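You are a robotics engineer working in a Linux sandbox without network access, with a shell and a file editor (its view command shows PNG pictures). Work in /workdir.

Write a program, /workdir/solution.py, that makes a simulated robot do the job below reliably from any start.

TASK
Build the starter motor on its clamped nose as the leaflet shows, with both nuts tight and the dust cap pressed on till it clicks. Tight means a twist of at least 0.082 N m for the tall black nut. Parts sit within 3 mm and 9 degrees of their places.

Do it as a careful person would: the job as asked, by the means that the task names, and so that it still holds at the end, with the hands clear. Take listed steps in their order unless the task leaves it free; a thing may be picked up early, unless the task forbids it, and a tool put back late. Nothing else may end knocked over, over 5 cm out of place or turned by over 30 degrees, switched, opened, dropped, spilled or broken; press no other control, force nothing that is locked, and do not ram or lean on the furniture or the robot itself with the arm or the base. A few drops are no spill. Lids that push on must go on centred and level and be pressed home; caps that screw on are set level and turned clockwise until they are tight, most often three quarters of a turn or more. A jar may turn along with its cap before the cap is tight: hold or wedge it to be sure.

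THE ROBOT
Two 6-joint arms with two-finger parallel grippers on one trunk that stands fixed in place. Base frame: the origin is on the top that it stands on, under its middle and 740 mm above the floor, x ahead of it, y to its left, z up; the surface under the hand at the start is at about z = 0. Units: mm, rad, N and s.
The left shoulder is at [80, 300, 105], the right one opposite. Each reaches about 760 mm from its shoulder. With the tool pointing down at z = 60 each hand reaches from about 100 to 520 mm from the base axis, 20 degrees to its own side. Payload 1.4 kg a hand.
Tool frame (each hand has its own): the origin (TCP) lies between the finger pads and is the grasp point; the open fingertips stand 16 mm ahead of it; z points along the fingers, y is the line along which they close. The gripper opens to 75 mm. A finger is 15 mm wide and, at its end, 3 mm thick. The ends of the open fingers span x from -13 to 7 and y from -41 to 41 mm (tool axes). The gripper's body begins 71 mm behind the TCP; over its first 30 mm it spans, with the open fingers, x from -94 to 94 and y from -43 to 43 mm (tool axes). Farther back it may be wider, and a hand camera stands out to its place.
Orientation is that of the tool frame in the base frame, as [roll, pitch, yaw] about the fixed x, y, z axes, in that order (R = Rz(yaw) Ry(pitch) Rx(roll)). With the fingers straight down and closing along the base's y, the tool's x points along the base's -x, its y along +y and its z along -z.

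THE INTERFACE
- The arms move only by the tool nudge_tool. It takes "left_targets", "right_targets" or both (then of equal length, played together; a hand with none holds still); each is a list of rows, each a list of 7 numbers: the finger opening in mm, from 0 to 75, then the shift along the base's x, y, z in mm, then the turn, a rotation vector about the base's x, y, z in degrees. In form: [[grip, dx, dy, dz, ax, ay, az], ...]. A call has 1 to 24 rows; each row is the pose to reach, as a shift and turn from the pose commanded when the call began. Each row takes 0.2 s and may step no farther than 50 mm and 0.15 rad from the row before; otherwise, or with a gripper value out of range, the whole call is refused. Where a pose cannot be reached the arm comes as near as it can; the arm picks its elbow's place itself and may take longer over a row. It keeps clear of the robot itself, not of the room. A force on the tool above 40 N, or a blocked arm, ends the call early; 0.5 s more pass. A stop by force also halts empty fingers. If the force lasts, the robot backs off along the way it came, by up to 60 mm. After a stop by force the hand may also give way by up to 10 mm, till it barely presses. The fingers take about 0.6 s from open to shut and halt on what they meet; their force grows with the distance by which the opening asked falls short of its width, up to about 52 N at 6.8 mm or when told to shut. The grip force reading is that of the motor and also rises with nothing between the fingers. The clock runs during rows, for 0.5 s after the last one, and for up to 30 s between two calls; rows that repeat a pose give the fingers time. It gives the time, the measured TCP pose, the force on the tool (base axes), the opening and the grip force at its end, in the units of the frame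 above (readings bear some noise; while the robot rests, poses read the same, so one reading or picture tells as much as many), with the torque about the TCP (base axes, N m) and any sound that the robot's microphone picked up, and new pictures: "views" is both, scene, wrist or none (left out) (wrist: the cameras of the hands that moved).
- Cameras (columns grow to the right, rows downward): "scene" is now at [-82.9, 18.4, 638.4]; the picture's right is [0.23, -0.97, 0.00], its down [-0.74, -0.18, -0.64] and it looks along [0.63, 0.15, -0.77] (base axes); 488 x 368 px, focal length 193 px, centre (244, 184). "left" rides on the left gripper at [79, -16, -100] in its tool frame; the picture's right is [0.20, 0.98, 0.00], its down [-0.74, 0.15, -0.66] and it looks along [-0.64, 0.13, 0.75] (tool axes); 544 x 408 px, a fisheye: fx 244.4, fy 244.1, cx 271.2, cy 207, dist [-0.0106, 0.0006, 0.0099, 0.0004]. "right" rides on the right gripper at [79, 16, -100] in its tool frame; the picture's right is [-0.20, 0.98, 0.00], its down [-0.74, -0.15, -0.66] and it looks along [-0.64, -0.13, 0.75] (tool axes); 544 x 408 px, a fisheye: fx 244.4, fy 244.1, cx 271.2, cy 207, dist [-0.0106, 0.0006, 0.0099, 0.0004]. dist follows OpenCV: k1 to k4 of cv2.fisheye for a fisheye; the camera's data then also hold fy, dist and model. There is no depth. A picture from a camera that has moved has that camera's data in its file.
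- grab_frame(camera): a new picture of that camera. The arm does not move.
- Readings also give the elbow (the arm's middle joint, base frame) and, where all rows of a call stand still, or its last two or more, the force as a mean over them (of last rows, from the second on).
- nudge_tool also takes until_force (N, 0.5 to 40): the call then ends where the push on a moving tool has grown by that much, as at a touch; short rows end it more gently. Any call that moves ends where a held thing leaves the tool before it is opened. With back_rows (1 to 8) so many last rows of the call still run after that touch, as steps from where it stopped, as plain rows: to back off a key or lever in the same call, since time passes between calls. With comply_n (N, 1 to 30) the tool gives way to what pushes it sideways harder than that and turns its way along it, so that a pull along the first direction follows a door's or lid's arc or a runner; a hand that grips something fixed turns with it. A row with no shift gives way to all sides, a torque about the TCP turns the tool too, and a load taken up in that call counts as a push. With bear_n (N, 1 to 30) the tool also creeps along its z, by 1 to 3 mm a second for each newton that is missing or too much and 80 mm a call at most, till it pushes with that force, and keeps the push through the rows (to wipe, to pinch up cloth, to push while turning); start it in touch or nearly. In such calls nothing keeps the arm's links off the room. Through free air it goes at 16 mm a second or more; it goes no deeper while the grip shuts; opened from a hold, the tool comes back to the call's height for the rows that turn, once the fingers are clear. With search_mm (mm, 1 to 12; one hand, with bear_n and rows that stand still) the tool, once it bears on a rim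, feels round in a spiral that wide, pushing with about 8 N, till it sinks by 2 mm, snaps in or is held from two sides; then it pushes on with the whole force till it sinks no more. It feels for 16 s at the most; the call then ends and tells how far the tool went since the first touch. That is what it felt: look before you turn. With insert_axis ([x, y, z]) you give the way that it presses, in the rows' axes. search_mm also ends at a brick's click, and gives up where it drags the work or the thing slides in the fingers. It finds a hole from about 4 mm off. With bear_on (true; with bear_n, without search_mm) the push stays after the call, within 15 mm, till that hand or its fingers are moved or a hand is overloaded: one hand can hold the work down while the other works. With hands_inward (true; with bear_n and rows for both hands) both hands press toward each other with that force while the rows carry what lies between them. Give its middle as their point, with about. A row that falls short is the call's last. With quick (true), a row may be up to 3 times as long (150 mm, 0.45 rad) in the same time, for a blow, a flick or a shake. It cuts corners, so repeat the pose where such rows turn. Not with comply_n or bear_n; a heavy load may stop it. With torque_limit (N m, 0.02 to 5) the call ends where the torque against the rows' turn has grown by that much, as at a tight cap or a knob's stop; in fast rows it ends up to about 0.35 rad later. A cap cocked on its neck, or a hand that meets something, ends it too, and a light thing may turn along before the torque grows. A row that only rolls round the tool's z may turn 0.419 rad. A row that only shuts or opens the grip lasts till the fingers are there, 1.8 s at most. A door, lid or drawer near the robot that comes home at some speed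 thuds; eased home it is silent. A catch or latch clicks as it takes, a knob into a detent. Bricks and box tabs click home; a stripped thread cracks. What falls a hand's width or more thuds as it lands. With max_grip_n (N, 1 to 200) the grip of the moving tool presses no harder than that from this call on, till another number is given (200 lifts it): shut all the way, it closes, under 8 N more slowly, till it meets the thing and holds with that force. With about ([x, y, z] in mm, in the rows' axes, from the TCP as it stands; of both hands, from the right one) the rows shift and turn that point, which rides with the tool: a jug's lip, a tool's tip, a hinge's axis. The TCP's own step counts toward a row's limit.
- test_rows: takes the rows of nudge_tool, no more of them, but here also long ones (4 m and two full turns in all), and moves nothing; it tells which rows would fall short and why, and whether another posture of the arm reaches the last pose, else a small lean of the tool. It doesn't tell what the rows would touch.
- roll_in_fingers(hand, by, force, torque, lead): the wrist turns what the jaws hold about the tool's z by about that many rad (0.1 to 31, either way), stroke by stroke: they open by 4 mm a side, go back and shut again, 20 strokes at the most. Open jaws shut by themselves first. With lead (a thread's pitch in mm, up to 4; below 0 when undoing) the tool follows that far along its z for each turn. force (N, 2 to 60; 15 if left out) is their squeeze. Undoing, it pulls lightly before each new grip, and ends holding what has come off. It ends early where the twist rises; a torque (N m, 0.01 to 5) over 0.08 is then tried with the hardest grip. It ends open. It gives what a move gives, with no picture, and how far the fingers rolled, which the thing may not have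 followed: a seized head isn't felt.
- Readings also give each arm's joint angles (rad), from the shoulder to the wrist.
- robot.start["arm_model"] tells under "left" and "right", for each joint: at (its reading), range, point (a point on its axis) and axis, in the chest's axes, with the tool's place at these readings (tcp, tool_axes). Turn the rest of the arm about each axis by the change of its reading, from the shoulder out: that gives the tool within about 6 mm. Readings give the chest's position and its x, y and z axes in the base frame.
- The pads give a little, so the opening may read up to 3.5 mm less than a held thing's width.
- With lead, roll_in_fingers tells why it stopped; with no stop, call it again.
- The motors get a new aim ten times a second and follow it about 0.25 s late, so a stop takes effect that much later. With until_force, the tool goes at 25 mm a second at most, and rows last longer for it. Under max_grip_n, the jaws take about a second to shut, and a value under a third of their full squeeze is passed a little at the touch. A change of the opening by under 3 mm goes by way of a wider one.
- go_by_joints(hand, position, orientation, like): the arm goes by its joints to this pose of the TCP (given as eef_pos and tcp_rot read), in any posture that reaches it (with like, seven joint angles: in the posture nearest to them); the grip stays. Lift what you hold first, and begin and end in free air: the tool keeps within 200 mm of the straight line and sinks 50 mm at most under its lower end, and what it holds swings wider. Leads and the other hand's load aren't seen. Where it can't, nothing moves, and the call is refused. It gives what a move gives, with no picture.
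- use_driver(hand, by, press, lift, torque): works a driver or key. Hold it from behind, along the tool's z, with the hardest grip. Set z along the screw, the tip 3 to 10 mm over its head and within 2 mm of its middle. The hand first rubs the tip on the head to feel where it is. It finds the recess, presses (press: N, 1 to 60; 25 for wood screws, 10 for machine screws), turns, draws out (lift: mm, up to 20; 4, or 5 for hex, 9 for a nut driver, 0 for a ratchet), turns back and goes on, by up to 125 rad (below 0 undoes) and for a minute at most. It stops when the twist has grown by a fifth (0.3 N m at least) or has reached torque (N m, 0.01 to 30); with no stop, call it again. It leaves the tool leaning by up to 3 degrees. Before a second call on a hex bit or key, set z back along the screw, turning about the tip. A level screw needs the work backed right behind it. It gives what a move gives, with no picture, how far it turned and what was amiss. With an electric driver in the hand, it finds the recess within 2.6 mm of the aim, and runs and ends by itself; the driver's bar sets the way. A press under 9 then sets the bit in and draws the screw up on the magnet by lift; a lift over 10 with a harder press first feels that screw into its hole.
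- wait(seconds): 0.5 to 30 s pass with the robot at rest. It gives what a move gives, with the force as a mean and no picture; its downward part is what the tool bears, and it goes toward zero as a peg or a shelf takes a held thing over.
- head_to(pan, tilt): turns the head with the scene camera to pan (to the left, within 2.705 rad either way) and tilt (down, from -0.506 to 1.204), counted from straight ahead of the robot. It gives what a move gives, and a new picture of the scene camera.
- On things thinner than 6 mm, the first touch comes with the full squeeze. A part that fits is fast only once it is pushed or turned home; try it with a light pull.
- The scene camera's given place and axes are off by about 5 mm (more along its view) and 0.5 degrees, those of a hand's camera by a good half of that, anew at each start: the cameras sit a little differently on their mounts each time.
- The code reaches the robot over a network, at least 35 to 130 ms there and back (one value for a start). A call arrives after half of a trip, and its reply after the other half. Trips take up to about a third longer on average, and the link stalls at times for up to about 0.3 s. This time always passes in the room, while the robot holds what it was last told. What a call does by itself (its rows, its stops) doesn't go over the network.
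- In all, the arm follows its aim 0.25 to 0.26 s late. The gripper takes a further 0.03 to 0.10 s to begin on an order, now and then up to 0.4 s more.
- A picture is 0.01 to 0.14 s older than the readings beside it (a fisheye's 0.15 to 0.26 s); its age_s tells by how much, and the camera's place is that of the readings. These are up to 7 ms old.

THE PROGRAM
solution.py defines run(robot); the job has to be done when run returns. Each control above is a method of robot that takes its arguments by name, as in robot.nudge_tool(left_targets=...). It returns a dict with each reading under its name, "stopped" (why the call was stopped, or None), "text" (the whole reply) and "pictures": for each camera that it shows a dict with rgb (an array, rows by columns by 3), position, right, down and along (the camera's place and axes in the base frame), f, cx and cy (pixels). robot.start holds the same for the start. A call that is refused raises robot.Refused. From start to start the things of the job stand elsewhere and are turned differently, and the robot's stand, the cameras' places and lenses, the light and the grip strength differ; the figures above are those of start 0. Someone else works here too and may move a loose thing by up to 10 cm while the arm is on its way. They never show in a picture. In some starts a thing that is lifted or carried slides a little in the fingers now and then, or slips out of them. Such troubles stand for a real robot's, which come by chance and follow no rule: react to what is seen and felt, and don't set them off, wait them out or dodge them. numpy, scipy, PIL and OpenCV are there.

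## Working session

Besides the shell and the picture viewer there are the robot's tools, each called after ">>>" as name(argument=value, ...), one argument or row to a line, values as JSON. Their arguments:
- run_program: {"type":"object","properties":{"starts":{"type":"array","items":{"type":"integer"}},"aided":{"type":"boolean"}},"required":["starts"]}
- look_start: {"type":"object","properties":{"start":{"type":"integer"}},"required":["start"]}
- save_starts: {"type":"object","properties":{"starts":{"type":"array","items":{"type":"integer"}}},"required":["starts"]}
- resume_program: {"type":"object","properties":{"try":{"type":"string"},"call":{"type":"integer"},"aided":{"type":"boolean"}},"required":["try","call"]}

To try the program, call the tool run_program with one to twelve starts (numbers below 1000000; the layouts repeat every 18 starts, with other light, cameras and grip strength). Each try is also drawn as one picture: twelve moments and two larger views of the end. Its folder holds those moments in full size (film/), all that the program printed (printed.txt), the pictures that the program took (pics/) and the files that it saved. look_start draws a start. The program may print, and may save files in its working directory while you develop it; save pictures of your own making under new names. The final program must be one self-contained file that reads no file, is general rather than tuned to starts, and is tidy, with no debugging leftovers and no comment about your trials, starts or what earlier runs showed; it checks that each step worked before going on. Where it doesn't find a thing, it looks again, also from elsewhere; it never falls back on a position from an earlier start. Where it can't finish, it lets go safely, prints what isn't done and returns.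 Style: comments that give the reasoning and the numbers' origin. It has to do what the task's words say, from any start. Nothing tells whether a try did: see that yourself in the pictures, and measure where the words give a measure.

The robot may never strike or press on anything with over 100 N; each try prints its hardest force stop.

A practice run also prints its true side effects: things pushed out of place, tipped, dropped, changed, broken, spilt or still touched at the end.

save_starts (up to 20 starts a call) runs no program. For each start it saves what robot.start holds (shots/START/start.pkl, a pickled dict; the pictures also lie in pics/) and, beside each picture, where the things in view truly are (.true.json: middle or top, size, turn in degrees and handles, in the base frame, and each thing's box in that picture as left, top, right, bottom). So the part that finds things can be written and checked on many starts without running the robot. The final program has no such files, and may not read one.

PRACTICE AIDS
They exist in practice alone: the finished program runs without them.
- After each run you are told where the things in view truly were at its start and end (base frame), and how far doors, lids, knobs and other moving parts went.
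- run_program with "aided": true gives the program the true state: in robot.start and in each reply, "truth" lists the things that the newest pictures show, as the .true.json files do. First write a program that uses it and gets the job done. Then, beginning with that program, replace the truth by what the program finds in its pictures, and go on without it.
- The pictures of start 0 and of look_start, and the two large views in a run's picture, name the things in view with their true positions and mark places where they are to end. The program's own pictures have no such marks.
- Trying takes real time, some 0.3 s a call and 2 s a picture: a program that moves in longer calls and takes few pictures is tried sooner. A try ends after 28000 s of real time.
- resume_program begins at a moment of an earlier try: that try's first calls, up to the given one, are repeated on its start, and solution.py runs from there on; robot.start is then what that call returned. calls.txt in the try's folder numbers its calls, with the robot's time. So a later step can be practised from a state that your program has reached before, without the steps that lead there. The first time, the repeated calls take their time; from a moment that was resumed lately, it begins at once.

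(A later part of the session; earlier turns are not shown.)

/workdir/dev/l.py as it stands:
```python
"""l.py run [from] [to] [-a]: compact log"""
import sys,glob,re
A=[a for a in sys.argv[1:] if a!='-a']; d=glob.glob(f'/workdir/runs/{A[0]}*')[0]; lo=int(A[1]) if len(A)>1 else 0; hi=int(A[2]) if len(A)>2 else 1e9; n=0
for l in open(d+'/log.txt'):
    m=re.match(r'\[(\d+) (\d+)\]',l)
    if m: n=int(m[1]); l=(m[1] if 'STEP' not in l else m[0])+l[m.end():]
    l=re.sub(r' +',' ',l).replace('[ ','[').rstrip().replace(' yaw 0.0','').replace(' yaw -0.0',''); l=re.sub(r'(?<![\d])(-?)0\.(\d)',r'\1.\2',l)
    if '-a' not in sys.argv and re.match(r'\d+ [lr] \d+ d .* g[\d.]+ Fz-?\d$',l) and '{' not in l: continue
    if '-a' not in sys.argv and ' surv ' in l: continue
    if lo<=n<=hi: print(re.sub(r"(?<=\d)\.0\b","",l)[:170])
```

```bash
cd /workdir/dev; cat src/k_job.py
```

```text
# ---------------------------------------------------------------------------------------------
# The job
# ---------------------------------------------------------------------------------------------
# Postures of the left arm whose pictures cover its side of the bench twice over, with every
# joint varied so that its error shows. The hand stays above the studs and short of the leaflets.
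SURVEY = np.array([
    [0.1, -0.2, 1.65, 1.35, 0.1, -0.1], [0.85, -0.3, 1.95, 1.4, 0.7, -0.7], [0.85, 0, 1.7, 1.35, 0.5, -1.85],
    [0.5, 0.05, 1.75, 1.3, 0.7, -1.7], [0.25, -0.05, 1.6, 1.4, 0.05, -1.6], [-0.4, -0.15, 1.7, 1.3, 0.15, -1.7],
    [-0.65, -0.15, 1.6, 1.35, -0.05, -1.7], [-0.95, -0.35, 1.95, 1.15, 0.25, -1.6],
    [-0.8, -0.5, 2.15, 0.65, 0.75, -1.0], [-0.95, 0.2, 1.3, 1.4, -0.1, 1.65], [-0.85, -0.3, 2.05, 1.4, -0.65, 1.7],
    [-0.25, -0.05, 1.45, 1.35, -0.05, 1.4], [-0.1, -0.2, 1.95, 1.4, -0.6, 1.4]])


class Job:
    """What is known of the bench, and the order of the work."""

    def __init__(self, robot):
        self.robot = robot
        self.arms = [Arm(robot, side) for side in ("left", "right")]
        for arm, other in zip(self.arms, self.arms[::-1]):
            arm.neighbour = other.parked_skin()
        self.to_do = list(STEPS)
        self.nuts_tight = False
        self.motor = []     # the nose and what is on it
        self.loose = []     # the parts on the bench
        self.racks = []
        self.clutter = np.zeros((0, 3))
        self.bare = None    # points on the bare bench, once it is surveyed
        self.mapped = set()     # the kinds of which the survey found every part
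        self.vain = []          # spots where a close look didn't find what was thought to be there
        self.last_seen = {}     # by kind, where a part was before it went missing
        self.plan = None        # the one being carried out
        self.failed = []        # those that went wrong
        self.misses = 0         # how many times running the fingers have missed a part

    def obstacles(self, but=None):
        return np.vstack([self.clutter, *(thing.bulk for thing in self.motor + self.loose + self.racks
                                          if thing is not but)])

    def park(self, arm):
        if abs(arm.joints - PARK * arm.mirror).max() > 0.1:
            arm.travel(PARK * arm.mirror, self.obstacles())

    def make_room(self, arm):
        """Only one arm is out at a time."""
        for other in self.arms:
            if other is not arm:
                self.park(other)

    def go(self, arm, joints, opening=None):
        """Takes an arm to a posture; its fingers are set beforehand, where they have room."""
        self.make_room(arm)
        if opening is not None:
            if length((arm.pose - self.motor[0].pose)[:2, 3]) < 120 and arm.pose[Z, 3] < 170:
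                arm.travel(arm.raised(arm.joints, 180), self.obstacles())       # out from among the studs
            arm.set_grip(opening)
        arm.travel(joints, self.obstacles())

    # Looking ---------------------------------------------------------------------------------
    def survey(self):
        """Calibrates the arms and finds the parts, the large ones first since they hide the small."""
        views = [View(self.robot.start["pictures"][arm.side], arm.model, arm.gap) for arm in self.arms]
        for arm in self.arms:
            for joints in SURVEY * arm.mirror:
                self.go(arm, joints)
                views.append(arm.look())
            own = [view for view in views if view.model is arm.model]
            arm.tint = bench_tint(own)
            for view in own:
                view.find_bench(arm.tint)
        calibrate(views, [(3, 60, 5), (3, 24, 3), (1.5, 9, 1), (1.5, 4, 0.6)])
        self.motor = find(NOSE, 1, views, []) or self.search(NOSE, 1, np.r_[MAP_LOW + MAP_HIGH, 0] / 2)
        self.racks, self.loose = find(HOLDER, 1, views, self.motor), []
        kinds = [step.kind for step in STEPS]
        for kind in sorted(set(kinds), key=lambda kind: -kind.size):
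            self.note(find(kind, kinds.count(kind), views, self.motor + self.racks + self.loose))
        self.mapped = set(kinds) - set(Counter(kinds) - Counter(thing.kind for thing in self.loose))
        self.clutter, self.bare = clutter(views, self.motor + self.racks + self.loose)

    def note(self, things):
        self.loose += things
        for thing in things:
            if thing.racked and all(length(rack.middle - thing.middle) > thing.kind.size + 10 for rack in self.racks):
                self.racks.append(Thing(thing.kind.rack[0], thing.pose @ shift(z=-thing.kind.rack[1])))
            cells = ((self.clutter[:, :2] - MAP_LOW) / 6).astype(int)
            self.clutter = self.clutter[~footprints([thing], 6, 12)[tuple(cells.T)]]

    def search(self, kind, count, near):
        """Looks again: round the given spot, then all over, then all over from other places.

        A part that was found in the survey is none of the other things that stood there then."""
        for swing in (0, 0.2, -0.2):
            strangers = self.vain * (swing == 0) + list(self.clutter) * (kind in self.mapped)
            stops = [(arm, joints) for arm in self.arms for joints in (SURVEY + swing * np.eye(6)[0]) * arm.mirror
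                     if swing == 0 or arm.clearance(joints[None], self.obstacles(), arm.gap)[0] > 15]
            order = np.argsort([length((arm.model.camera(joints)[:3, 3] - near)[:2]) for arm, joints in stops])
            views = []
            for batch in (order[:7], order[7:]):
                for arm, joints in (stops[i] for i in sorted(batch)):
                    self.go(arm, joints)
                    views.append(arm.look())
                calibrate(views[-len(batch):], [(1.5, 9, 1), (1.5, 4, 0.6)])
                found = find(kind, count, views, self.motor + self.racks + self.loose, strangers, kind in self.mapped)
                for thing in found if kind in (GASKET, PLATE, COVER) else ():
                    prop_up(thing, views, self.neighbours(thing))
                if found:
                    return found
        raise GiveUp(f"the {kind.name} is nowhere to be seen")

    def neighbours(self, thing):
        return [other for other in self.motor + self.loose + self.racks
                if other is not thing and length(other.middle - thing.middle) < 3 * other.kind.size + 20]

    # Planning --------------------------------------------------------------------------------
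    def holds(self, steps, fallen, rough=False):
        """Plans as far as the arm and the grasp go. What failed before costs more."""
        return [Plan(cost + 0.4 * sum(plan.arm is arm and np.allclose(plan.grasp, grasp) for plan in self.failed),
                     step, arm, grasp)
                for step in steps for arm in self.arms for cost, grasp in step.grasps(fallen, rough)]

    def stopovers(self, kind, rests, points):
        """The part on free spots of the bench, those between the arms and the motor first."""
        spots = self.bare[np.argsort(length(self.bare - (270, 0.7 * self.motor[0].middle[Y], 0)))]
        room = KDTree(points[:, :2]).query(spots[:, :2])[0]
        spots = spots[room > max(kind.size + 10, 35)]
        for _ in range(14):
            if len(spots):
                for rest in rests:
                    count = 6 if tilt_of(rest) > 0.8 else 3 if kind.symmetry == 2 else 1
                    for yaw in np.arange(count) * 60 * DEG:
                        yield Thing(kind, shift(*spots[0]) @ turn(Z, yaw) @ rest)
                spots = spots[length(spots - spots[0]) > 50]

    def permitted(self, plan):
        """Whether the robot will go to those ends of the plan that are settled."""
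        arm = plan.arm
        self.make_room(arm)
        for high, low in ((plan.hover, plan.pick), (plan.arrival, plan.place)):
            if low is not None and (arm.bars(low) or not arm.may_go(high, low, plan.step.opening)):
                arm.barred.append(low)
                return False
        return True

    def relays(self, homeward, thing):
        """Plans to move a thing to where a hand can take it home from."""
        points, kind = self.obstacles(thing), thing.kind
        plans = with_pick(self.holds(self.to_do[:1], thing.fallen, rough=True), thing, points)
        plans = list(itertools.islice(filter(self.permitted, plans), 16))
        for rests in [kind.rests()[1:]] * (thing.lying and kind is ARMATURE) + [[np.eye(4)]]:   # it is top-heavy
            for stopover in self.stopovers(kind, rests, points) if plans else ():
                for onward in with_pick(homeward[stopover.fallen], stopover, points)[:1]:
                    for plan in with_stopover(plans, stopover, points)[:1]:
                        yield plan._replace(cost=plan.cost + onward.cost + 0.5)

    def plans(self):
        """The plans for the next part, the best first. Parts that are alike may go in in any order."""
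        kind = self.to_do[0].kind
        steps = [step for step in self.to_do if step.kind is kind]
        if not any(thing.kind is kind for thing in self.loose):
            self.note(self.search(kind, len(steps), self.last_seen.get(kind, self.motor[0].middle)))
        things = [thing for thing in self.loose if thing.kind is kind]
        points = self.obstacles(things[0] if len(things) == 1 else None)
        homeward = [with_seat(self.holds(steps, fallen), self.motor[0], points) for fallen in (False, True)]
        plans = [plan for thing in things for plan in with_pick(homeward[thing.fallen], thing, self.obstacles(thing))]
        if all(plan.cost > 3 for plan in plans):
            plans += [plan for thing in things for plan in itertools.islice(self.relays(homeward, thing), 8)]
        if not plans or self.misses > 2 or things[0].askew:
            plans = [plan for thing in things for plan in itertools.islice(
                sweeps(thing, steps[0], self.arms, self.obstacles(thing), self.bare), 8)] or plans
        return cheapest_first(plans)

    def choose(self):
        """The best plan that the robot will carry out. What it bars is left out when planning anew."""
        bars = None
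        while bars != (bars := sum(len(arm.barred) for arm in self.arms)):
            plans = self.plans()
            for plan in plans:
                if plan.cost < plans[0].cost + 1 and self.permitted(plan):
                    return plan
        # The things may be mere look-alikes, or have been moved since: the next try begins afresh.
        kind = self.to_do[0].kind
        self.loose = [thing for thing in self.loose if thing.kind is not kind]
        for arm in self.arms:
            arm.barred.clear()
        raise Trouble(f"no hand can bring the {kind.name} to its place")

    # Carrying --------------------------------------------------------------------------------
    def examine(self, plan):
        """Looks at the thing from close by; it may have been moved since it was last seen."""
        arm, thing = plan.arm, plan.thing
        self.go(arm, arm.solve(plan.hover), plan.gap)
        self.last_seen[thing.kind] = thing.middle
        view, others = arm.look(), self.neighbours(thing)
        settle(thing, [view], 13, others, any_turn=not (thing.lying or thing.askew))
        if thing.kind in (BRUSH, NUT):      # these look much the same when they have fallen over
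            foot = shift(*thing.middle[:2], support(thing.middle, others))
            for rival in (Thing(thing.kind, foot @ rest) for rest in thing.kind.rests()):
                settle(rival, [view], 6, others, any_turn=True)
                if score([rival], [view], others) > score([thing], [view], others) + 0.04:
                    thing.pose = rival.pose
        if not shows(thing, view, others):
            self.loose.remove(thing)
            self.vain.append(self.last_seen[thing.kind])
            raise Trouble(f"the {thing.kind.name} isn't where it was")

    def descend(self, plan, goal):
        """Brings the fingers down to the thing. A pose in which they are blocked isn't tried again."""
        arm = plan.arm
        with suppress(Trouble):
            arm.slide(shift(z=10) @ goal)
            if (arm.pose - goal)[Z, 3] < 17:
                arm.reach(goal)
        if (arm.pose - goal)[Z, 3] > 4:
            arm.barred.append(plan.pick)
            self.retreat(plan, goal)
        # For a thin part they must touch what it lies on, and for the thinnest bear on that, so that both do.
        if finger_height(goal, plan.gap) < support(plan.thing.middle, self.motor + self.racks) + 1:
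            arm.push(shift(z=-3) @ goal)
            if plan.step.kind.rack and not plan.sweep:
                arm.push(shift(z=(arm.pose - goal)[Z, 3] - 5) @ goal)

    def retreat(self, plan, goal):
        self.misses += 1
        if plan.thing.askew:        # it may have slid into another tilt, so it will be looked for anew
            self.loose.remove(plan.thing)
        plan.arm.set_grip(plan.gap)
        plan.arm.slide(shift(z=(goal - plan.arm.pose)[Z, 3] + HOVER + 5) @ plan.arm.pose)
        raise Trouble(f"the fingers missed the {plan.thing.kind.name}")

    def sweep(self, plan):
        """Pushes a part that can't be gripped where it lies out into the open."""
        arm, thing, before = plan.arm, plan.thing, plan.thing.middle
        self.examine(plan)
        aside = shift(*(thing.middle - before)[:2])
        self.misses = 0
        self.descend(plan, aside @ plan.pick)
        self.loose.remove(thing)        # it will be looked for anew
        arm.push(shift(z=-3) @ aside @ plan.place)
        arm.slide(shift(z=HOVER) @ arm.pose)

    def pick(self, plan):
        """Takes the part up; the jaws' opening and a picture tell whether and how it is held."""
        arm, thing = plan.arm, plan.thing
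        self.examine(plan)
        tools = tool_poses(thing.turned(plan.skew), plan.grasp, plan.gap)
        turns = length(difference(tools, plan.pick)[:, 3:])
        if turns.min() > 0.25:
            raise Trouble(f"the {thing.kind.name} has turned")
        goal = tools[turns.argmin()]
        self.descend(plan, goal)
        arm.close_on(np.ptp(BRUSH.hull @ plan.grasp[:3, Y]) if thing.kind is BRUSH else plan.step.width)
        if not arm.gripping:
            self.retreat(plan, goal)
        self.misses = 0
        arm.held = Thing(thing.kind, inverse(arm.pose) @ thing.turned(plan.skew).pose)
        arm.first_sight, arm.snapped = None, False
        self.loose.remove(thing)
        on_motor = length((plan.arrival - goal)[:2, 3]) < 30
        arm.slide(shift(z=max(HOVER, on_motor * (plan.arrival - goal)[Z, 3])) @ goal)
        arm.check_grip()
        # The jaws have centred it.
        arm.held.pose = shift(y=-arm.held.middle[Y]) @ arm.held.pose
        sight_load(arm, [arm.look()])

    def put_down(self, plan):
        """Sets the held part on the bench."""
        arm, rest = plan.arm, plan.stopover
        self.go(arm, arm.solve(plan.arrival))
        arm.check_grip()
        sight_load(arm, [arm.look()])
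        tools = tool_poses(rest, inverse(arm.held.pose), plan.step.opening)
        goal = tools[length(difference(tools, arm.pose)[:, 3:]).argmin()]
        arm.slide(shift(z=6) @ goal)
        arm.push(shift(z=-1) @ goal)
        arm.set_grip(plan.step.opening)
        self.loose.append(rest)
        arm.held = None
        arm.slide(shift(z=HOVER) @ goal)

    def put_in(self, plan):
        """Seats the held part. The step is done only once a picture shows it there, let go."""
        arm, step = plan.arm, plan.step
        self.go(arm, arm.solve(plan.arrival))
        fitting = Fitting(arm, step, self.motor)
        try:
            fitting.insert()
        except Trouble:
            if arm.gripping:        # if not, it may have slipped out into its seat
                raise
        if step.kind is CAP and arm.gripping:
            fitting.press_home()
        part = fitting.release()
        seen = fitting.inspect(part)
        if seen is not part or step.kind is CAP and not arm.snapped:
            self.loose += [seen] if seen else []
            self.last_seen[step.kind] = part.middle
            raise Trouble(f"the {step.kind.name} isn't home")
        self.motor.append(part)
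        self.to_do.remove(step)

    def tighten_nuts(self):
        """Runs both nuts down before tightening either: one alone would tip the cover. Tightening
        the second may ease the first, which is therefore tried again."""
        screwings = []
        for nut in (thing for thing in self.motor if thing.kind is NUT):
            step = min((step for step in STEPS if step.kind is NUT),
                       key=lambda step: length((self.motor[0].pose @ step.seat - nut.pose)[:2, 3]))
            screwings.append(max((Screwing(arm, step, nut, lean, self.motor, self.obstacles(nut))
                                  for lean in (32, 25, 40) for arm in self.arms), key=lambda way: way.swing))
        first, second = screwings
        for screwing, work in ((first, first.run_down), (second, second.run_down),
                               (second, second.tighten), (first, first.tighten), (second, second.tighten)):
            arm = screwing.arm
            screwing.heading = (screwing.first + screwing.last) / 2
            self.go(arm, arm.solve(screwing.hand(screwing.heading, 15)), screwing.step.opening)
            arm.slide(screwing.hand(screwing.heading))
            work()
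            screwing.circle((screwing.first + screwing.last) / 2, 0)
            arm.slide(screwing.hand(screwing.heading, 15))
        self.nuts_tight = True

    def advance(self):
        """Does the next piece of work."""
        self.plan = None
        if self.bare is None:
            self.survey()
        elif self.to_do[0].kind is CAP and not self.nuts_tight:
            self.tighten_nuts()
        else:
            self.plan = self.choose()
            if self.plan.sweep:
                self.sweep(self.plan)
            else:
                self.pick(self.plan)
                (self.put_down if self.plan.stopover else self.put_in)(self.plan)

    def recover(self):
        """Empties the hands after a trouble. What one still holds goes on a free spot of the
        bench, or else back where it came from."""
        for arm in self.arms:
            if arm.held and not arm.gripping:
                self.last_seen[arm.held.kind], arm.held = arm.load.middle, None
            if arm.held:
                step, points = self.plan.step, self.obstacles()
                fitting = Fitting(arm, step, self.motor)
                if length(fitting.stray) < 20 and fitting.height < step.arrival:
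                    arm.push(shift(z=step.arrival - APPROACH / 2 - fitting.height) @ arm.pose)
                as_held = [Plan(0, step, arm, inverse(arm.held.pose))]
                plans = (plan for stopover in self.stopovers(step.kind, [np.eye(4)], points)
                         for plan in with_stopover(as_held, stopover, points))
                self.put_down(next(plans, self.plan._replace(arrival=self.plan.hover, stopover=self.plan.thing)))
            elif arm.gap > arm.grip + 3:
                arm.set_grip(arm.gap + 12)

    def withdraw(self):
        for arm in sorted(self.arms, key=lambda arm: abs(arm.pose[Y, 3])):
            self.park(arm)

    def attempt(self, work):
        """Tells whether the work went through. A fit to a useless picture fails with a ValueError."""
        try:
            self.recover()
            work()
        except (Trouble, self.robot.Refused, ValueError) as trouble:
            print(f"Trying again: {trouble}")
            self.failed += [self.plan] if self.plan else []
            return False
        return True

    def build(self):
        """Works till all is done. A step gets enough tries for several drops and stopovers."""
        tries = Counter()
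        while self.to_do:
            tries[len(self.to_do)] += 1
            if tries[len(self.to_do)] > 20:
                raise GiveUp("a step went wrong too often")
            self.attempt(self.advance)


def run(robot):
    job = Job(robot)
    try:
        job.build()
        print("The motor is built.")
    except GiveUp as reason:
        undone = [step.kind.name for step in job.to_do] + ["tightening the nuts"] * (not job.nuts_tight)
        print(f"Stopped, because {reason}. Not done: {', '.join(undone)}.")
    if not any(job.attempt(job.withdraw) for _ in range(3)):
        print("The hands could not be drawn clear.")
```

```bash
cd /workdir/dev; cat src/i_fit.py
```

```text
# ---------------------------------------------------------------------------------------------
# Putting a held part in its place
# ---------------------------------------------------------------------------------------------
def held_edges(held, view, others=()):
    return visible_edges(view, [Thing(held.kind, view.tool @ held.pose)], others)[0]


def has_moved(pixels, before, after):
    """Whether the edges at these pixels show elsewhere than they did, by half a pixel or more."""
    near = np.zeros(before.clear.shape, bool)
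    near[tuple(pixels.round().astype(int).T[::-1])] = True
    patch = np.float32(before.edges * grown(near, 2)[..., None])[8:-8, 8:-8]
    scores = cv2.matchTemplate(np.float32(after.edges), patch, cv2.TM_CCORR)
    return scores.argmax() != scores.size // 2


def sight_load(arm, views, motor=()):
    """Measures how the part sits in the fingers.

    It stands still in the views while the background changes. They tell little of its distance,
    which at first follows from the height at which it was taken. It may then slide or turn between
    the pads or swing about them; that is believed only if its outline clearly fits better so."""
    views = [view for view in views if 2 * len(held_edges(arm.held, view, motor)) > len(held_edges(arm.held, view))]
    if not views:
        return
    fresh, last = arm.first_sight is None, views[-1]
    pixels = last.project(held_edges(arm.held, last, motor))
    views = [view for view in [arm.first_sight] + views[:-1] if view and not has_moved(pixels, view, last)] + [last]
    stirred, arm.first_sight = arm.first_sight is not views[0], views[0]
    for view in views:
        view.pose = last.pose
    kind, tool = arm.held.kind, last.tool
    pose, pads, axes = tool @ arm.held.pose, apply(tool, [0, 0, 13]), turn(Z, yaw_of(tool))
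    lever = max(30, length(pose[:3, 3] - pads))

    def refined(start, doubt):      # the doubt is ahead, across and up, then about those
        freedom = np.kron(np.eye(2), axes[:3, :3]) * doubt * (1, 1, 1, 1, 30 / lever, bool(kind.symmetry))
        end = fit([Thing(kind, start)], views, pads, freedom) @ start
        return score([Thing(kind, end)], views, ()), end

    def searched(axis, most, slant, doubt):
        angles = np.linspace(-most, most, 1 + 2 * int(1.5 * most * kind.size))
        shifts = apply(axes @ turn(Y, slant) @ turn(X, (axis == Y) * np.pi / 2), disc(6, 0.5))
        return refined(best_pose(kind, about(pads, axes @ turn(axis, angles) @ axes.T) @ pose, views, shifts, (),
                                 0.01 * length(shifts) + 0.3 * abs(angles)[:, None]), doubt)

    changed = [searched(Y, 0.6 * stirred, 0, (0.7, 0.5, 0.7, 0.01, 0.03 if stirred else 0.01, 0.02))]
    if fresh or stirred and kind.radius > STUD:
        # Where a small round part shows farther ahead than expected, it mostly sits higher instead.
        slant = 0.9 if kind.size < 12 and kind is not BRUSH else 0.25
        changed.append(searched(Z, 0.25 * (kind.radius > STUD), slant, (1.3, 1.3, 0.5, 0.01, 0.02, 0.05)))
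    kept = changed.pop() if fresh else refined(pose, (0.1, 0.2, 0.1, 0.003, 0.01, 0.005))
    best = max(changed, key=lambda result: result[0])
    merit, pose = best if best[0] > max(kept[0] + 0.02 + 1 / kind.size, LIKELY) else kept
    arm.held.pose = inverse(tool) @ pose
    if stirred and motor and merit < LIKELY and kind is not BRUSH:     # that hardly shows against the motor
        raise Trouble(f"the {kind.name} has shifted in the fingers")


def sight_motor(arm, motor, focus):
    """Takes a view and corrects its place, and the arm's, by where the motor shows in it.

    One view tells little of the tilt, so the turn found before fades lest its errors add up."""
    error = difference(arm.correction, np.eye(4))
    arm.correction = about(focus, from_vector(error * np.repeat([0, -0.3], 3))) @ arm.correction
    view = arm.look()
    loads = [Thing(arm.held.kind, view.tool @ arm.held.pose)] if arm.held else []
    shifts = disc(4, 0.5)
    start = shifts[scan(motor, [view], shifts, loads).argmax()]
    move = fit(motor, [view], focus, np.diag([1.5, 1.5, 1, 0.003, 0.003, 0.006]), loads, start)
    view.pose = inverse(move) @ view.pose
    arm.correction = view.tool @ inverse(arm.pose) @ arm.correction
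    return view


class Fitting:
    """The held part's way from over the motor into its seat."""

    def __init__(self, arm, step, motor):
        self.arm, self.step, self.motor = arm, step, motor
        self.seat = motor[0].pose @ step.seat
        self.aside = np.zeros(3)        # how far beside the seat the next try aims

    @property
    def offset(self):
        return inverse(self.seat) @ self.arm.load.pose

    @property
    def height(self):
        return self.offset[Z, 3]

    @property
    def stray(self):
        """How far beside its seat the part is."""
        return (self.arm.load.pose - self.seat)[:3, 3] * (1, 1, 0)

    @property
    def yaw(self):
        """The nearest turn in which the part fits."""
        yaw = yaw_of(self.offset)
        return np.pi * round(yaw / np.pi) if self.step.kind.symmetry == 2 else yaw

    def over(self, height, outward=0):
        """The hand's pose that has the part square over its seat."""
        part = self.seat @ shift(outward, 0, height) @ turn(Z, self.yaw)
        return shift(*self.aside) @ part @ inverse(self.arm.held.pose)

    def onward(self, height):
        """The same once the motor guides the part: only the fingers are kept on the axis."""
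        grip = np.array([0, 0, self.step.tip + 4])
        return shift(*apply(self.seat, grip + (0, 0, height)) - apply(self.arm.load.pose, grip)) @ self.arm.pose

    def sight(self):
        self.arm.check_grip()
        return sight_motor(self.arm, self.motor, self.arm.load.pose[:3, 3])

    def line_up(self):
        """Brings the part just over the rim, by two views that also show how it is held."""
        rim = self.step.rim
        if abs(self.height - self.step.lookout) > 4:
            if self.height < rim + 2:
                self.arm.slide(shift(z=PECK) @ self.arm.pose)
            self.arm.slide(self.over(self.step.lookout, self.step.swerve))
        upper = self.sight()
        self.arm.slide(self.over(rim + PECK, self.step.swerve), self.over(rim + PECK))
        lower = self.sight()
        # The last view has the say. Low down, a holder's bright edges would pass for its brush's.
        sight_load(self.arm, [lower, upper] if self.step.kind is BRUSH else [upper, lower], self.motor)
        for _ in range(2):
            if length(self.stray - self.aside) > 1 or abs(self.height - rim - PECK) > 2.5:
                self.arm.slide(self.over(rim + PECK))
                self.sight()

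    def trust(self, view, known, doubt):
        """Moves the part along the camera's line of sight toward what is known of its place: that
        it lies off by so much ahead or upward."""
        ray = unit(self.arm.load.middle - view.eye)
        slope = ray @ unit(known)
        depth = -length(known) * slope / (slope ** 2 + (doubt * self.step.kind.size / 15) ** 2)
        self.arm.held.pose = inverse(self.arm.pose) @ shift(*ray * np.clip(depth, -3, 3)) @ self.arm.load.pose

    def on_rim(self, view):
        """Takes note that the part rests on the rim, unless it is plainly higher up."""
        if self.height < self.step.rim + PECK:
            self.trust(view, np.array([0, 0, self.height - self.step.rim]), 0.4)

    def peck(self):
        """Tells whether the part seems to have got past the rim."""
        rim = self.step.rim
        self.arm.push(self.over(rim - PECK))
        view = self.sight()
        if -PECK / 2 < self.height - rim < 0 and length(self.stray) < 2.5:     # the arm may just lag
            self.arm.push(self.onward(rim - PECK - 1.5))
            view = self.sight()
        if self.height > rim - PECK / 2:
            self.on_rim(view)
            return False
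        if length(self.stray) > 4:
            return False
        self.trust(view, self.stray, 0.7)
        return True

    def sink(self, attempt):
        """Slides it down. Where it caught before, it is eased and tried toward another side."""
        goal = self.step.let_go or -3
        aside = shift(*apply(turn(Z, 2.4 * attempt), [1.5 * (attempt > 0), 0, 0]))
        if attempt:
            self.arm.push(aside @ self.onward(self.height + 2))
        if self.height > goal + 9:
            self.arm.push(aside @ self.onward(max(goal, 1)), until_force=9)
        self.arm.push(aside @ self.onward(max(goal, self.height - 4.5)))
        return self.sight()

    def is_home(self, sinkings):
        """The cap stops short till it is pressed, and so do fingers that land beside their part."""
        short = self.step.kind is CAP or self.step.let_go and sinkings > 1
        return self.height < self.step.let_go + (4 if short else 1.8) and length(self.stray) < 3.5

    def insert(self):
        """Tries till the part is home, for its play is hardly more than the camera's error.

        The hand tends to drift alike on each way down, which most tries allow for. Later ones aim
        aside in the way that the camera errs most: along the line of sight, or sideways for a
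        brush, which the commutator guides lengthwise. A thin part gets more tries, since it is
        hard to take up again."""
        step, drift = self.step, np.zeros(3)
        trials = [(0, 1), (0, 1), (0, 1), (-1, 1), (1, 1), (0, 0), (-1, 0), (1, 0), (-2, 1), (2, 0), (-2, 0), (2, 1)]
        for trial, share in trials * (3 if step.kind.rack else 1):
            if step.kind is BRUSH:
                self.aside = self.seat[:3, Y] * (0.6 * trial - share * drift @ self.seat[:3, Y])
            else:
                self.aside = trial * unit(self.arm.pose[:3, X] * (-1, -1, 0)) - share * drift
            self.line_up()
            before = self.arm.pose
            if not self.peck():
                drift = (0.5 * drift + 0.5 * (self.arm.pose - before)[:3, 3] * (1, 1, 0)).clip(-1.5, 1.5)
                continue
            for attempt in range(6):
                view = self.sink(attempt)
                if self.is_home(attempt + 1):
                    return
                if length(self.stray) > 5:
                    break
                if attempt and self.height > max(step.rim - PECK, 0.6 * step.rim):
                    self.on_rim(view)
                    break
        raise Trouble(f"the {step.kind.name} won't go in")

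    def press_home(self):
        """Presses harder and harder, up to about 30 N, till the snap is heard."""
        for depth in range(4, 26, 3):
            if self.arm.snapped:
                return
            self.arm.push(self.onward(-depth))
        if not self.arm.snapped:
            raise Trouble(f"the {self.step.kind.name} didn't click")

    def release(self):
        """Lets go and gives the part as it should now sit."""
        part = Thing(self.step.kind, self.seat @ turn(Z, self.yaw))
        if self.step.kind is CAP:
            self.arm.push(self.onward(-1))
        self.arm.set_grip(self.step.releasing)
        self.arm.held = None
        self.back_off(shift(z=15) @ self.arm.pose)
        return part

    def back_off(self, pose):
        """Up first, then over. If the move is cut short, the hand can still look from where it is."""
        rise = (pose - self.arm.pose)[Z, 3]
        corner = [shift(z=max(0, rise)) @ self.arm.pose] * bool(length((pose - self.arm.pose)[:2, 3]) > 3)
        with suppress(Trouble):
            self.arm.slide(*corner, pose)

    def lookouts(self, part):
        """Poses from which the camera looks down on the part by 35 degrees or more."""
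        here = self.arm.pose
        sight = (here @ self.arm.model.mount())[:3, 3] - part.middle
        rise = 0.7 * length(sight[:2]) - sight[Z]
        poses = [shift(z=max(rise, 20)) @ here] * bool(rise > 10) + [here]
        poses += list(shift(*np.outer([40, -40], here[:3, Y]).T) @ shift(z=max(rise, 170 - here[Z, 3])) @ here)
        return [pose for pose in poses if pose is here or self.arm.margin(self.arm.solve(pose)) > 0]

    def inspect(self, part):
        """Gives the part itself if it shows in its seat; else where it has caught, if anywhere.

        What was let go over its seat may hang a little: the next part will push it down."""
        kind, rim = part.kind, self.step.rim
        shifts = np.vstack([np.outer(np.arange(-1, rim + 2, 0.5), (0, 0, 1)), disc(1.5, 0.5),
                            disc(1.5, 0.5) + (0, 0, 0.7), disc(10, 0.7) + (0, 0, rim - 2), disc(10, 0.7) + (0, 0, rim)])
        for pose in self.lookouts(part):
            if length(difference(pose, self.arm.pose)) > 3:
                self.back_off(pose)
            view = sight_motor(self.arm, self.motor + [part], part.middle)
            seen = Thing(kind, best_pose(kind, [part.pose], [view], shifts, self.motor, 0.08 * (length(shifts) > 2.5)))
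            there = shows(seen, view, self.motor)
            if kind in BARE_METAL:      # the cover's bare ear has much the outline of a washer
                there &= score([seen], [view], self.motor, own_only=True) > LIKELY
            if there and (seen.pose - part.pose)[Z, 3] < max(2, self.step.let_go):
                return part
        return seen if there else None
```

```bash
cd /workdir/dev; python l.py 052_start210 275 520 2>/dev/null | grep -v BARRED | cut -c1-130 | head -90
```

```text
275 load [2 -.1 -.1] [-.3 -.2 3.1] s44
278 line_up m1.6/45 [.3 -2.9 53.2] rot[.3 .8 2.7]
280 line_up m1.4/44 [.3 -.8 46.5]
282 peck m.2/42 [-.7 .4 38.6]
283 l 10 d [-.0 -.6 -37.1] 0 {'until_force': 9} g54.9 Fz1
285 sink m1.7/43 [.4 -.3 1.4]
288 g m.3/35
288 SEAT ok s22
[288 329] STEP 5 carbon brush cpu 85
290 plan 7 left cost 1.5 lean 32
296 rival 56
296 rival 46
296 rival 19
296 like [460.2 -108.6 7.4] [3.9 -1 .0] 2 L56 s56 p96
303 load [-.0 .6 .1] [.1 .3 .0] s47
306 line_up m.6/33 [5.7 .7 26.3]
308 line_up m1/39 [.5 -.5 9.5]
310 peck m.3/37 [.4 .0 2.3]
312 sink m.7/40 [.6 .1 .1]
316 g m.7/39
316 SEAT ok s10
[316 360] STEP 6 carbon brush cpu 89
320 plan 6 right cost 1.7 lean 32
324 rival 57
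324 rival 48
324 rival 18
324 like [432.4 -23.6 7.4] [-.6 -.0 .0] -1 L57 s57 p84
330 load [-.8 2.1 -.2] [-.0 .0 .4] s34
333 line_up m.6/38 [-6.9 2 25.3]
335 line_up m.4/40 [1.1 -.3 12.8]
337 line_up m.6/37 [-.6 -.6 10.3]
339 peck m1.1/41 [-.5 -.2 .8]
341 sink m1.4/40 [.6 -.2 .1]
345 g m.8/34
345 SEAT ok s28
[345 393] STEP 7 carbon brush cpu 92
349 plan 8 left cost 2.5 lean 32 skew
354 rival 51
354 rival 40
354 rival 18
354 like [396.8 -150.3 7.4] [2.4 -.7 .0] 1 L51 s51 p96
362 load [4.8 1.1 1.3] [.0 -.1 -.6] s43
365 line_up m2.1/40 [7.2 2 24.3] rot[.3 -.4 -1.4]
367 line_up m1.6/37 [.9 -.4 12.2]
369 line_up m.3/35 [1.2 .2 11.1]
371 line_up m.1/36 [1.1 -.1 11.2]
372 l 4 d [-.4 -.4 -8.6] 0 g6.8 Fz13
373 peck m.7/37 [5.2 .3 9.9] rot[-1.7 .6 .6]
375 line_up m2.4/40 [3.7 -2.3 25.4]
377 line_up m2.2/36 [2.6 .8 9.9]
379 line_up m.6/35 [2.1 .5 10.2]
381 line_up m.2/34 [2 .0 10.8]
382 l 4 d [-.6 -.9 -8.3] 0 g6.8 Fz10
383 peck m1.4/37 [5.8 .0 9.5] rot[-1.6 .7 .1]
385 line_up m2.7/35 [2.7 -.4 25.3]
387 line_up m1.3/35 [2.3 .3 12.1]
389 line_up m.3/36 [2 .6 12.3]
391 line_up m.4/35 [2 .8 11.9]
392 l 4 d [-.3 -.8 -9] 0 g6.8 Fz16
393 peck m1/40 [5.7 1.2 10.5] rot[-1.6 .7 .3]
395 line_up m2.3/38 [1.5 -2.6 25]
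397 line_up m1.9/35 [3.9 -.8 10.9]
399 line_up m.5/37 [3.8 -.8 10.8]
401 line_up m.5/36 [4.1 -.6 10.8]
402 l 4 d [-1.6 -1.6 -8.2] 0 g6.8 Fz12
403 peck m.7/32 [4.9 .1 9.4] rot[-1.9 .2 -.1]
405 line_up m1.2/37 [4.1 -.4 24.2]
407 line_up m.6/36 [4.2 1.1 12.1] rot[-1.2 -.4 -.2]
409 line_up m.4/36 [4.2 1 12] rot[-1.3 -.4 -.1]
411 line_up m.4/37 [4.2 1.5 11] rot[-1.5 -.4 -.0]
412 l 4 d [-.7 -1.9 -8.2] 1 g6.8 Fz17
413 peck m1/38 [5 1.1 10.2] rot[-1.6 .6 .2]
415 line_up m1/38 [3.6 -1.1 23.7]
417 line_up m1.2/37 [5.3 -2 11.7]
419 line_up m.3/38 [5.2 -1.7 12.3] rot[-1.5 .7 .3]
421 line_up m.3/38 [5.4 -1.3 12] rot[-1.4 .3 .4]
422 l 4 d [-2.2 -1.3 -8.6] 1 g6.8 Fz12
423 peck m.9/36 [8.2 -.5 8.5] rot[-2.2 .5 .1]
426 line_up m.8/36 [6.3 1.2 24.7]
428 line_up m.7/35 [6.9 -.1 12.6] rot[-1.5 -.3 -.3]
428 load [-.0 -.1 -.0] [-.0 .0 -.0] s30 [6.9 -.2 12.6] rot[-1.5 -.3 -.3]
430 line_up m.5/37 [7.1 .0 12.5] rot[-1.7 -.3 .2]
432 line_up m.7/35 [7.3 .0 12.2] rot[-1.9 .2 .1]
433 l 4 d [-2.4 -2.7 -8.4] 1 g6.8 Fz13
434 peck m.9/34 [7.8 1.8 9] rot[-2.4 -.1 .1]
437 line_up m1.6/13 [1.7 -1 25.8] rot[1.9 .8 -.6]
438 l 5 d [-3.2 -1.7 -16.4] 2 g6.8 Fz23
439 line_up m4/14 [-2.4 -2.5 18.9] rot[1 1.4 -.6]
440 l 3 d [-3.1 -2.8 -.9] 0 g6.8 Fz25
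441 line_up m2.6/20 [-.7 -2.2 20.6] rot[-.1 1.5 -1.1]
```

```bash
cd /workdir/dev; cat m.py | head -50; rm -f ../tmp/a.png; python m.py 052_start210 168 188 199 202 278 282 285 288 306 316 345 373 | tail -3
```

```text
"""m.py run n1 n2 ... : montage of dbg crops (or a-b range)"""
import sys,cv2,glob,os,numpy as np
d=glob.glob(f'/workdir/runs/{sys.argv[1]}*')[0]; fs=sorted(glob.glob(d+'/dbg/*.png')); sel=[]
for a in sys.argv[2:]:
    lo,hi=(a.split('-')*2)[:2] if '-' not in a else a.split('-'); sel+=[f for f in fs if int(lo)<=int(os.path.basename(f)[:4])<=int(hi)]
ims=[cv2.imread(f) for f in sel][:12]; n=min(4,len(ims)); ims+=[0*ims[0]]*(-len(ims)%n)
cv2.imwrite('/workdir/tmp/a.png',np.vstack([np.hstack(ims[i:i+n]) for i in range(0,len(ims),n)]))
```

View /workdir/tmp/a.png

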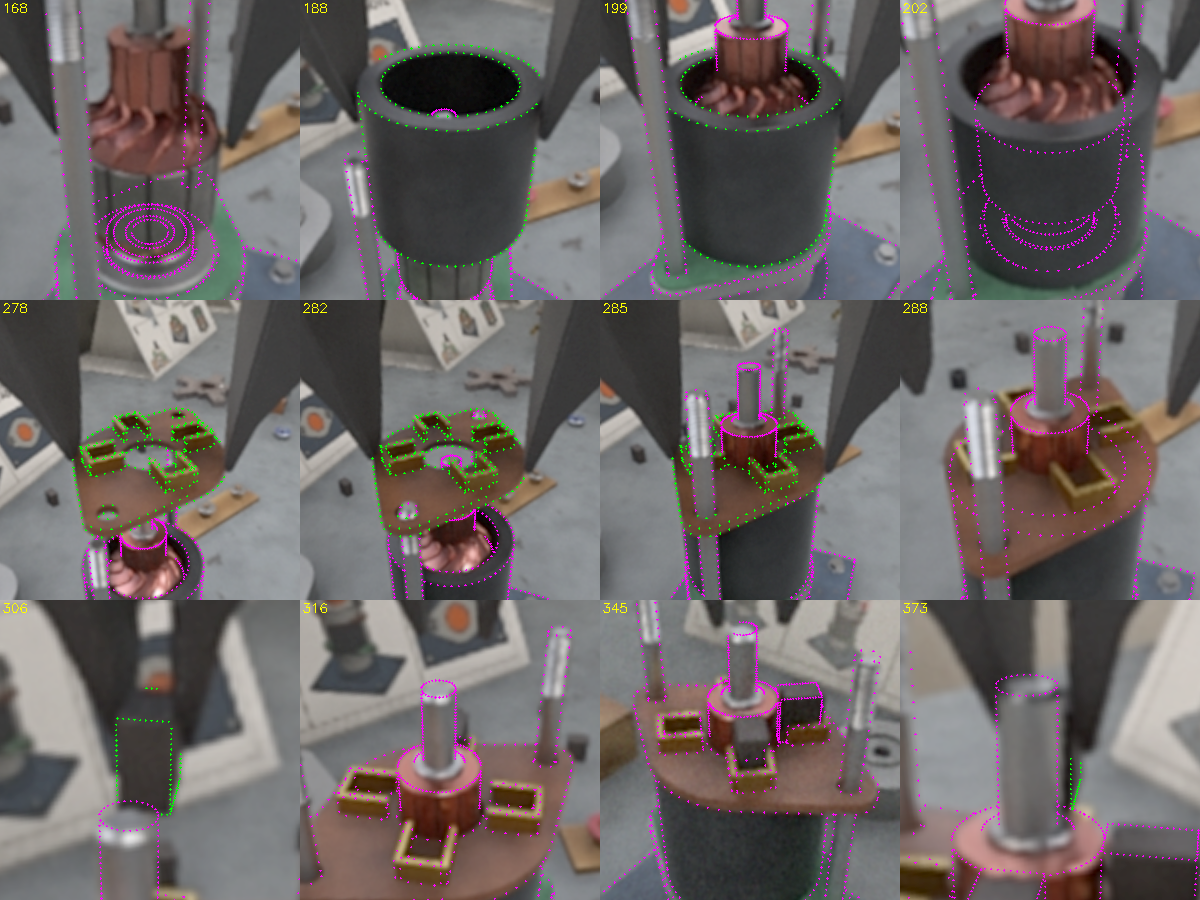

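```bash
cd /workdir/dev; rm -f ../tmp/a.png; python m.py 052_start210 354 362 365 367 383 413 423 434 437 439 441 445 | tail -3; python l.py 052_start210 345 440 -a 2>/dev/null | cut -c1-140 | sed -n '1,40p;110,140p'
```

```text
345 g m.8/34
345 SEAT ok s28
[345 393] STEP 7 carbon brush cpu 92
347 r 24 d [-119.2 -473.2 122.7] 64 g11.7 Fz2
349 plan 8 left cost 2.5 lean 32 skew
350 l 2 d [.0 .0 .0] 0 g23.9 Fz3
353 l 28 d [173.1 -500.3 -235.3] 51 g23.9 Fz-2
354 rival 51
354 rival 40
354 rival 18
354 like [396.8 -150.3 7.4] [2.4 -.7 .0] 1 L51 s51 p96
355 l 4 d [5 -1.9 -20.1] 1 g23.9 Fz-1
356 l 3 d [-.4 .2 -10] 0 g23.9 Fz1
357 l 3 d [-.1 -.3 1.4] 0 g23.9 Fz1
358 l 3 d [-.2 .4 1.5] 0 g23.9 Fz-1
359 l 3 d [-.3 .3 .9] 0 g23.9 Fz0
360 l 2 d [.0 .0 .0] 0 g6.8 Fz-0
361 l 5 d [.0 1.1 29.9] 0 g6.8 Fz-3
362 load [4.8 1.1 1.3] [.0 -.1 -.6] s43
364 l 18 d [-35.8 292.8 96.6] 75 g6.8 Fz2
365 line_up m2.1/40 [7.2 2 24.3] rot[.3 -.4 -1.4]
366 l 5 d [-4.4 -6.5 -14.9] 1 g6.8 Fz1
367 line_up m1.6/37 [.9 -.4 12.2]
368 l 3 d [-.7 -1 -1.1] 0 g6.8 Fz2
369 line_up m.3/35 [1.2 .2 11.1]
370 l 3 d [-.3 -.5 -.6] 0 g6.8 Fz1
371 line_up m.1/36 [1.1 -.1 11.2]
372 l 4 d [-.4 -.4 -8.6] 0 g6.8 Fz13
373 peck m.7/37 [5.2 .3 9.9] rot[-1.7 .6 .6]
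374 l 5 d [3.2 1.8 24.5] 0 g6.8 Fz-3
375 line_up m2.4/40 [3.7 -2.3 25.4]
376 l 5 d [-3.8 -1.9 -15.3] 0 g6.8 Fz2
377 line_up m2.2/36 [2.6 .8 9.9]
378 l 3 d [-1.2 -2.2 .0] 0 g6.8 Fz1
379 line_up m.6/35 [2.1 .5 10.2]
380 l 3 d [-.7 -1.2 -.2] 0 g6.8 Fz-1
381 line_up m.2/34 [2 .0 10.8]
382 l 4 d [-.6 -.9 -8.3] 0 g6.8 Fz10
383 peck m1.4/37 [5.8 .0 9.5] rot[-1.6 .7 .1]
384 l 5 d [1.6 1.7 24.6] 0 g6.8 Fz-2
```

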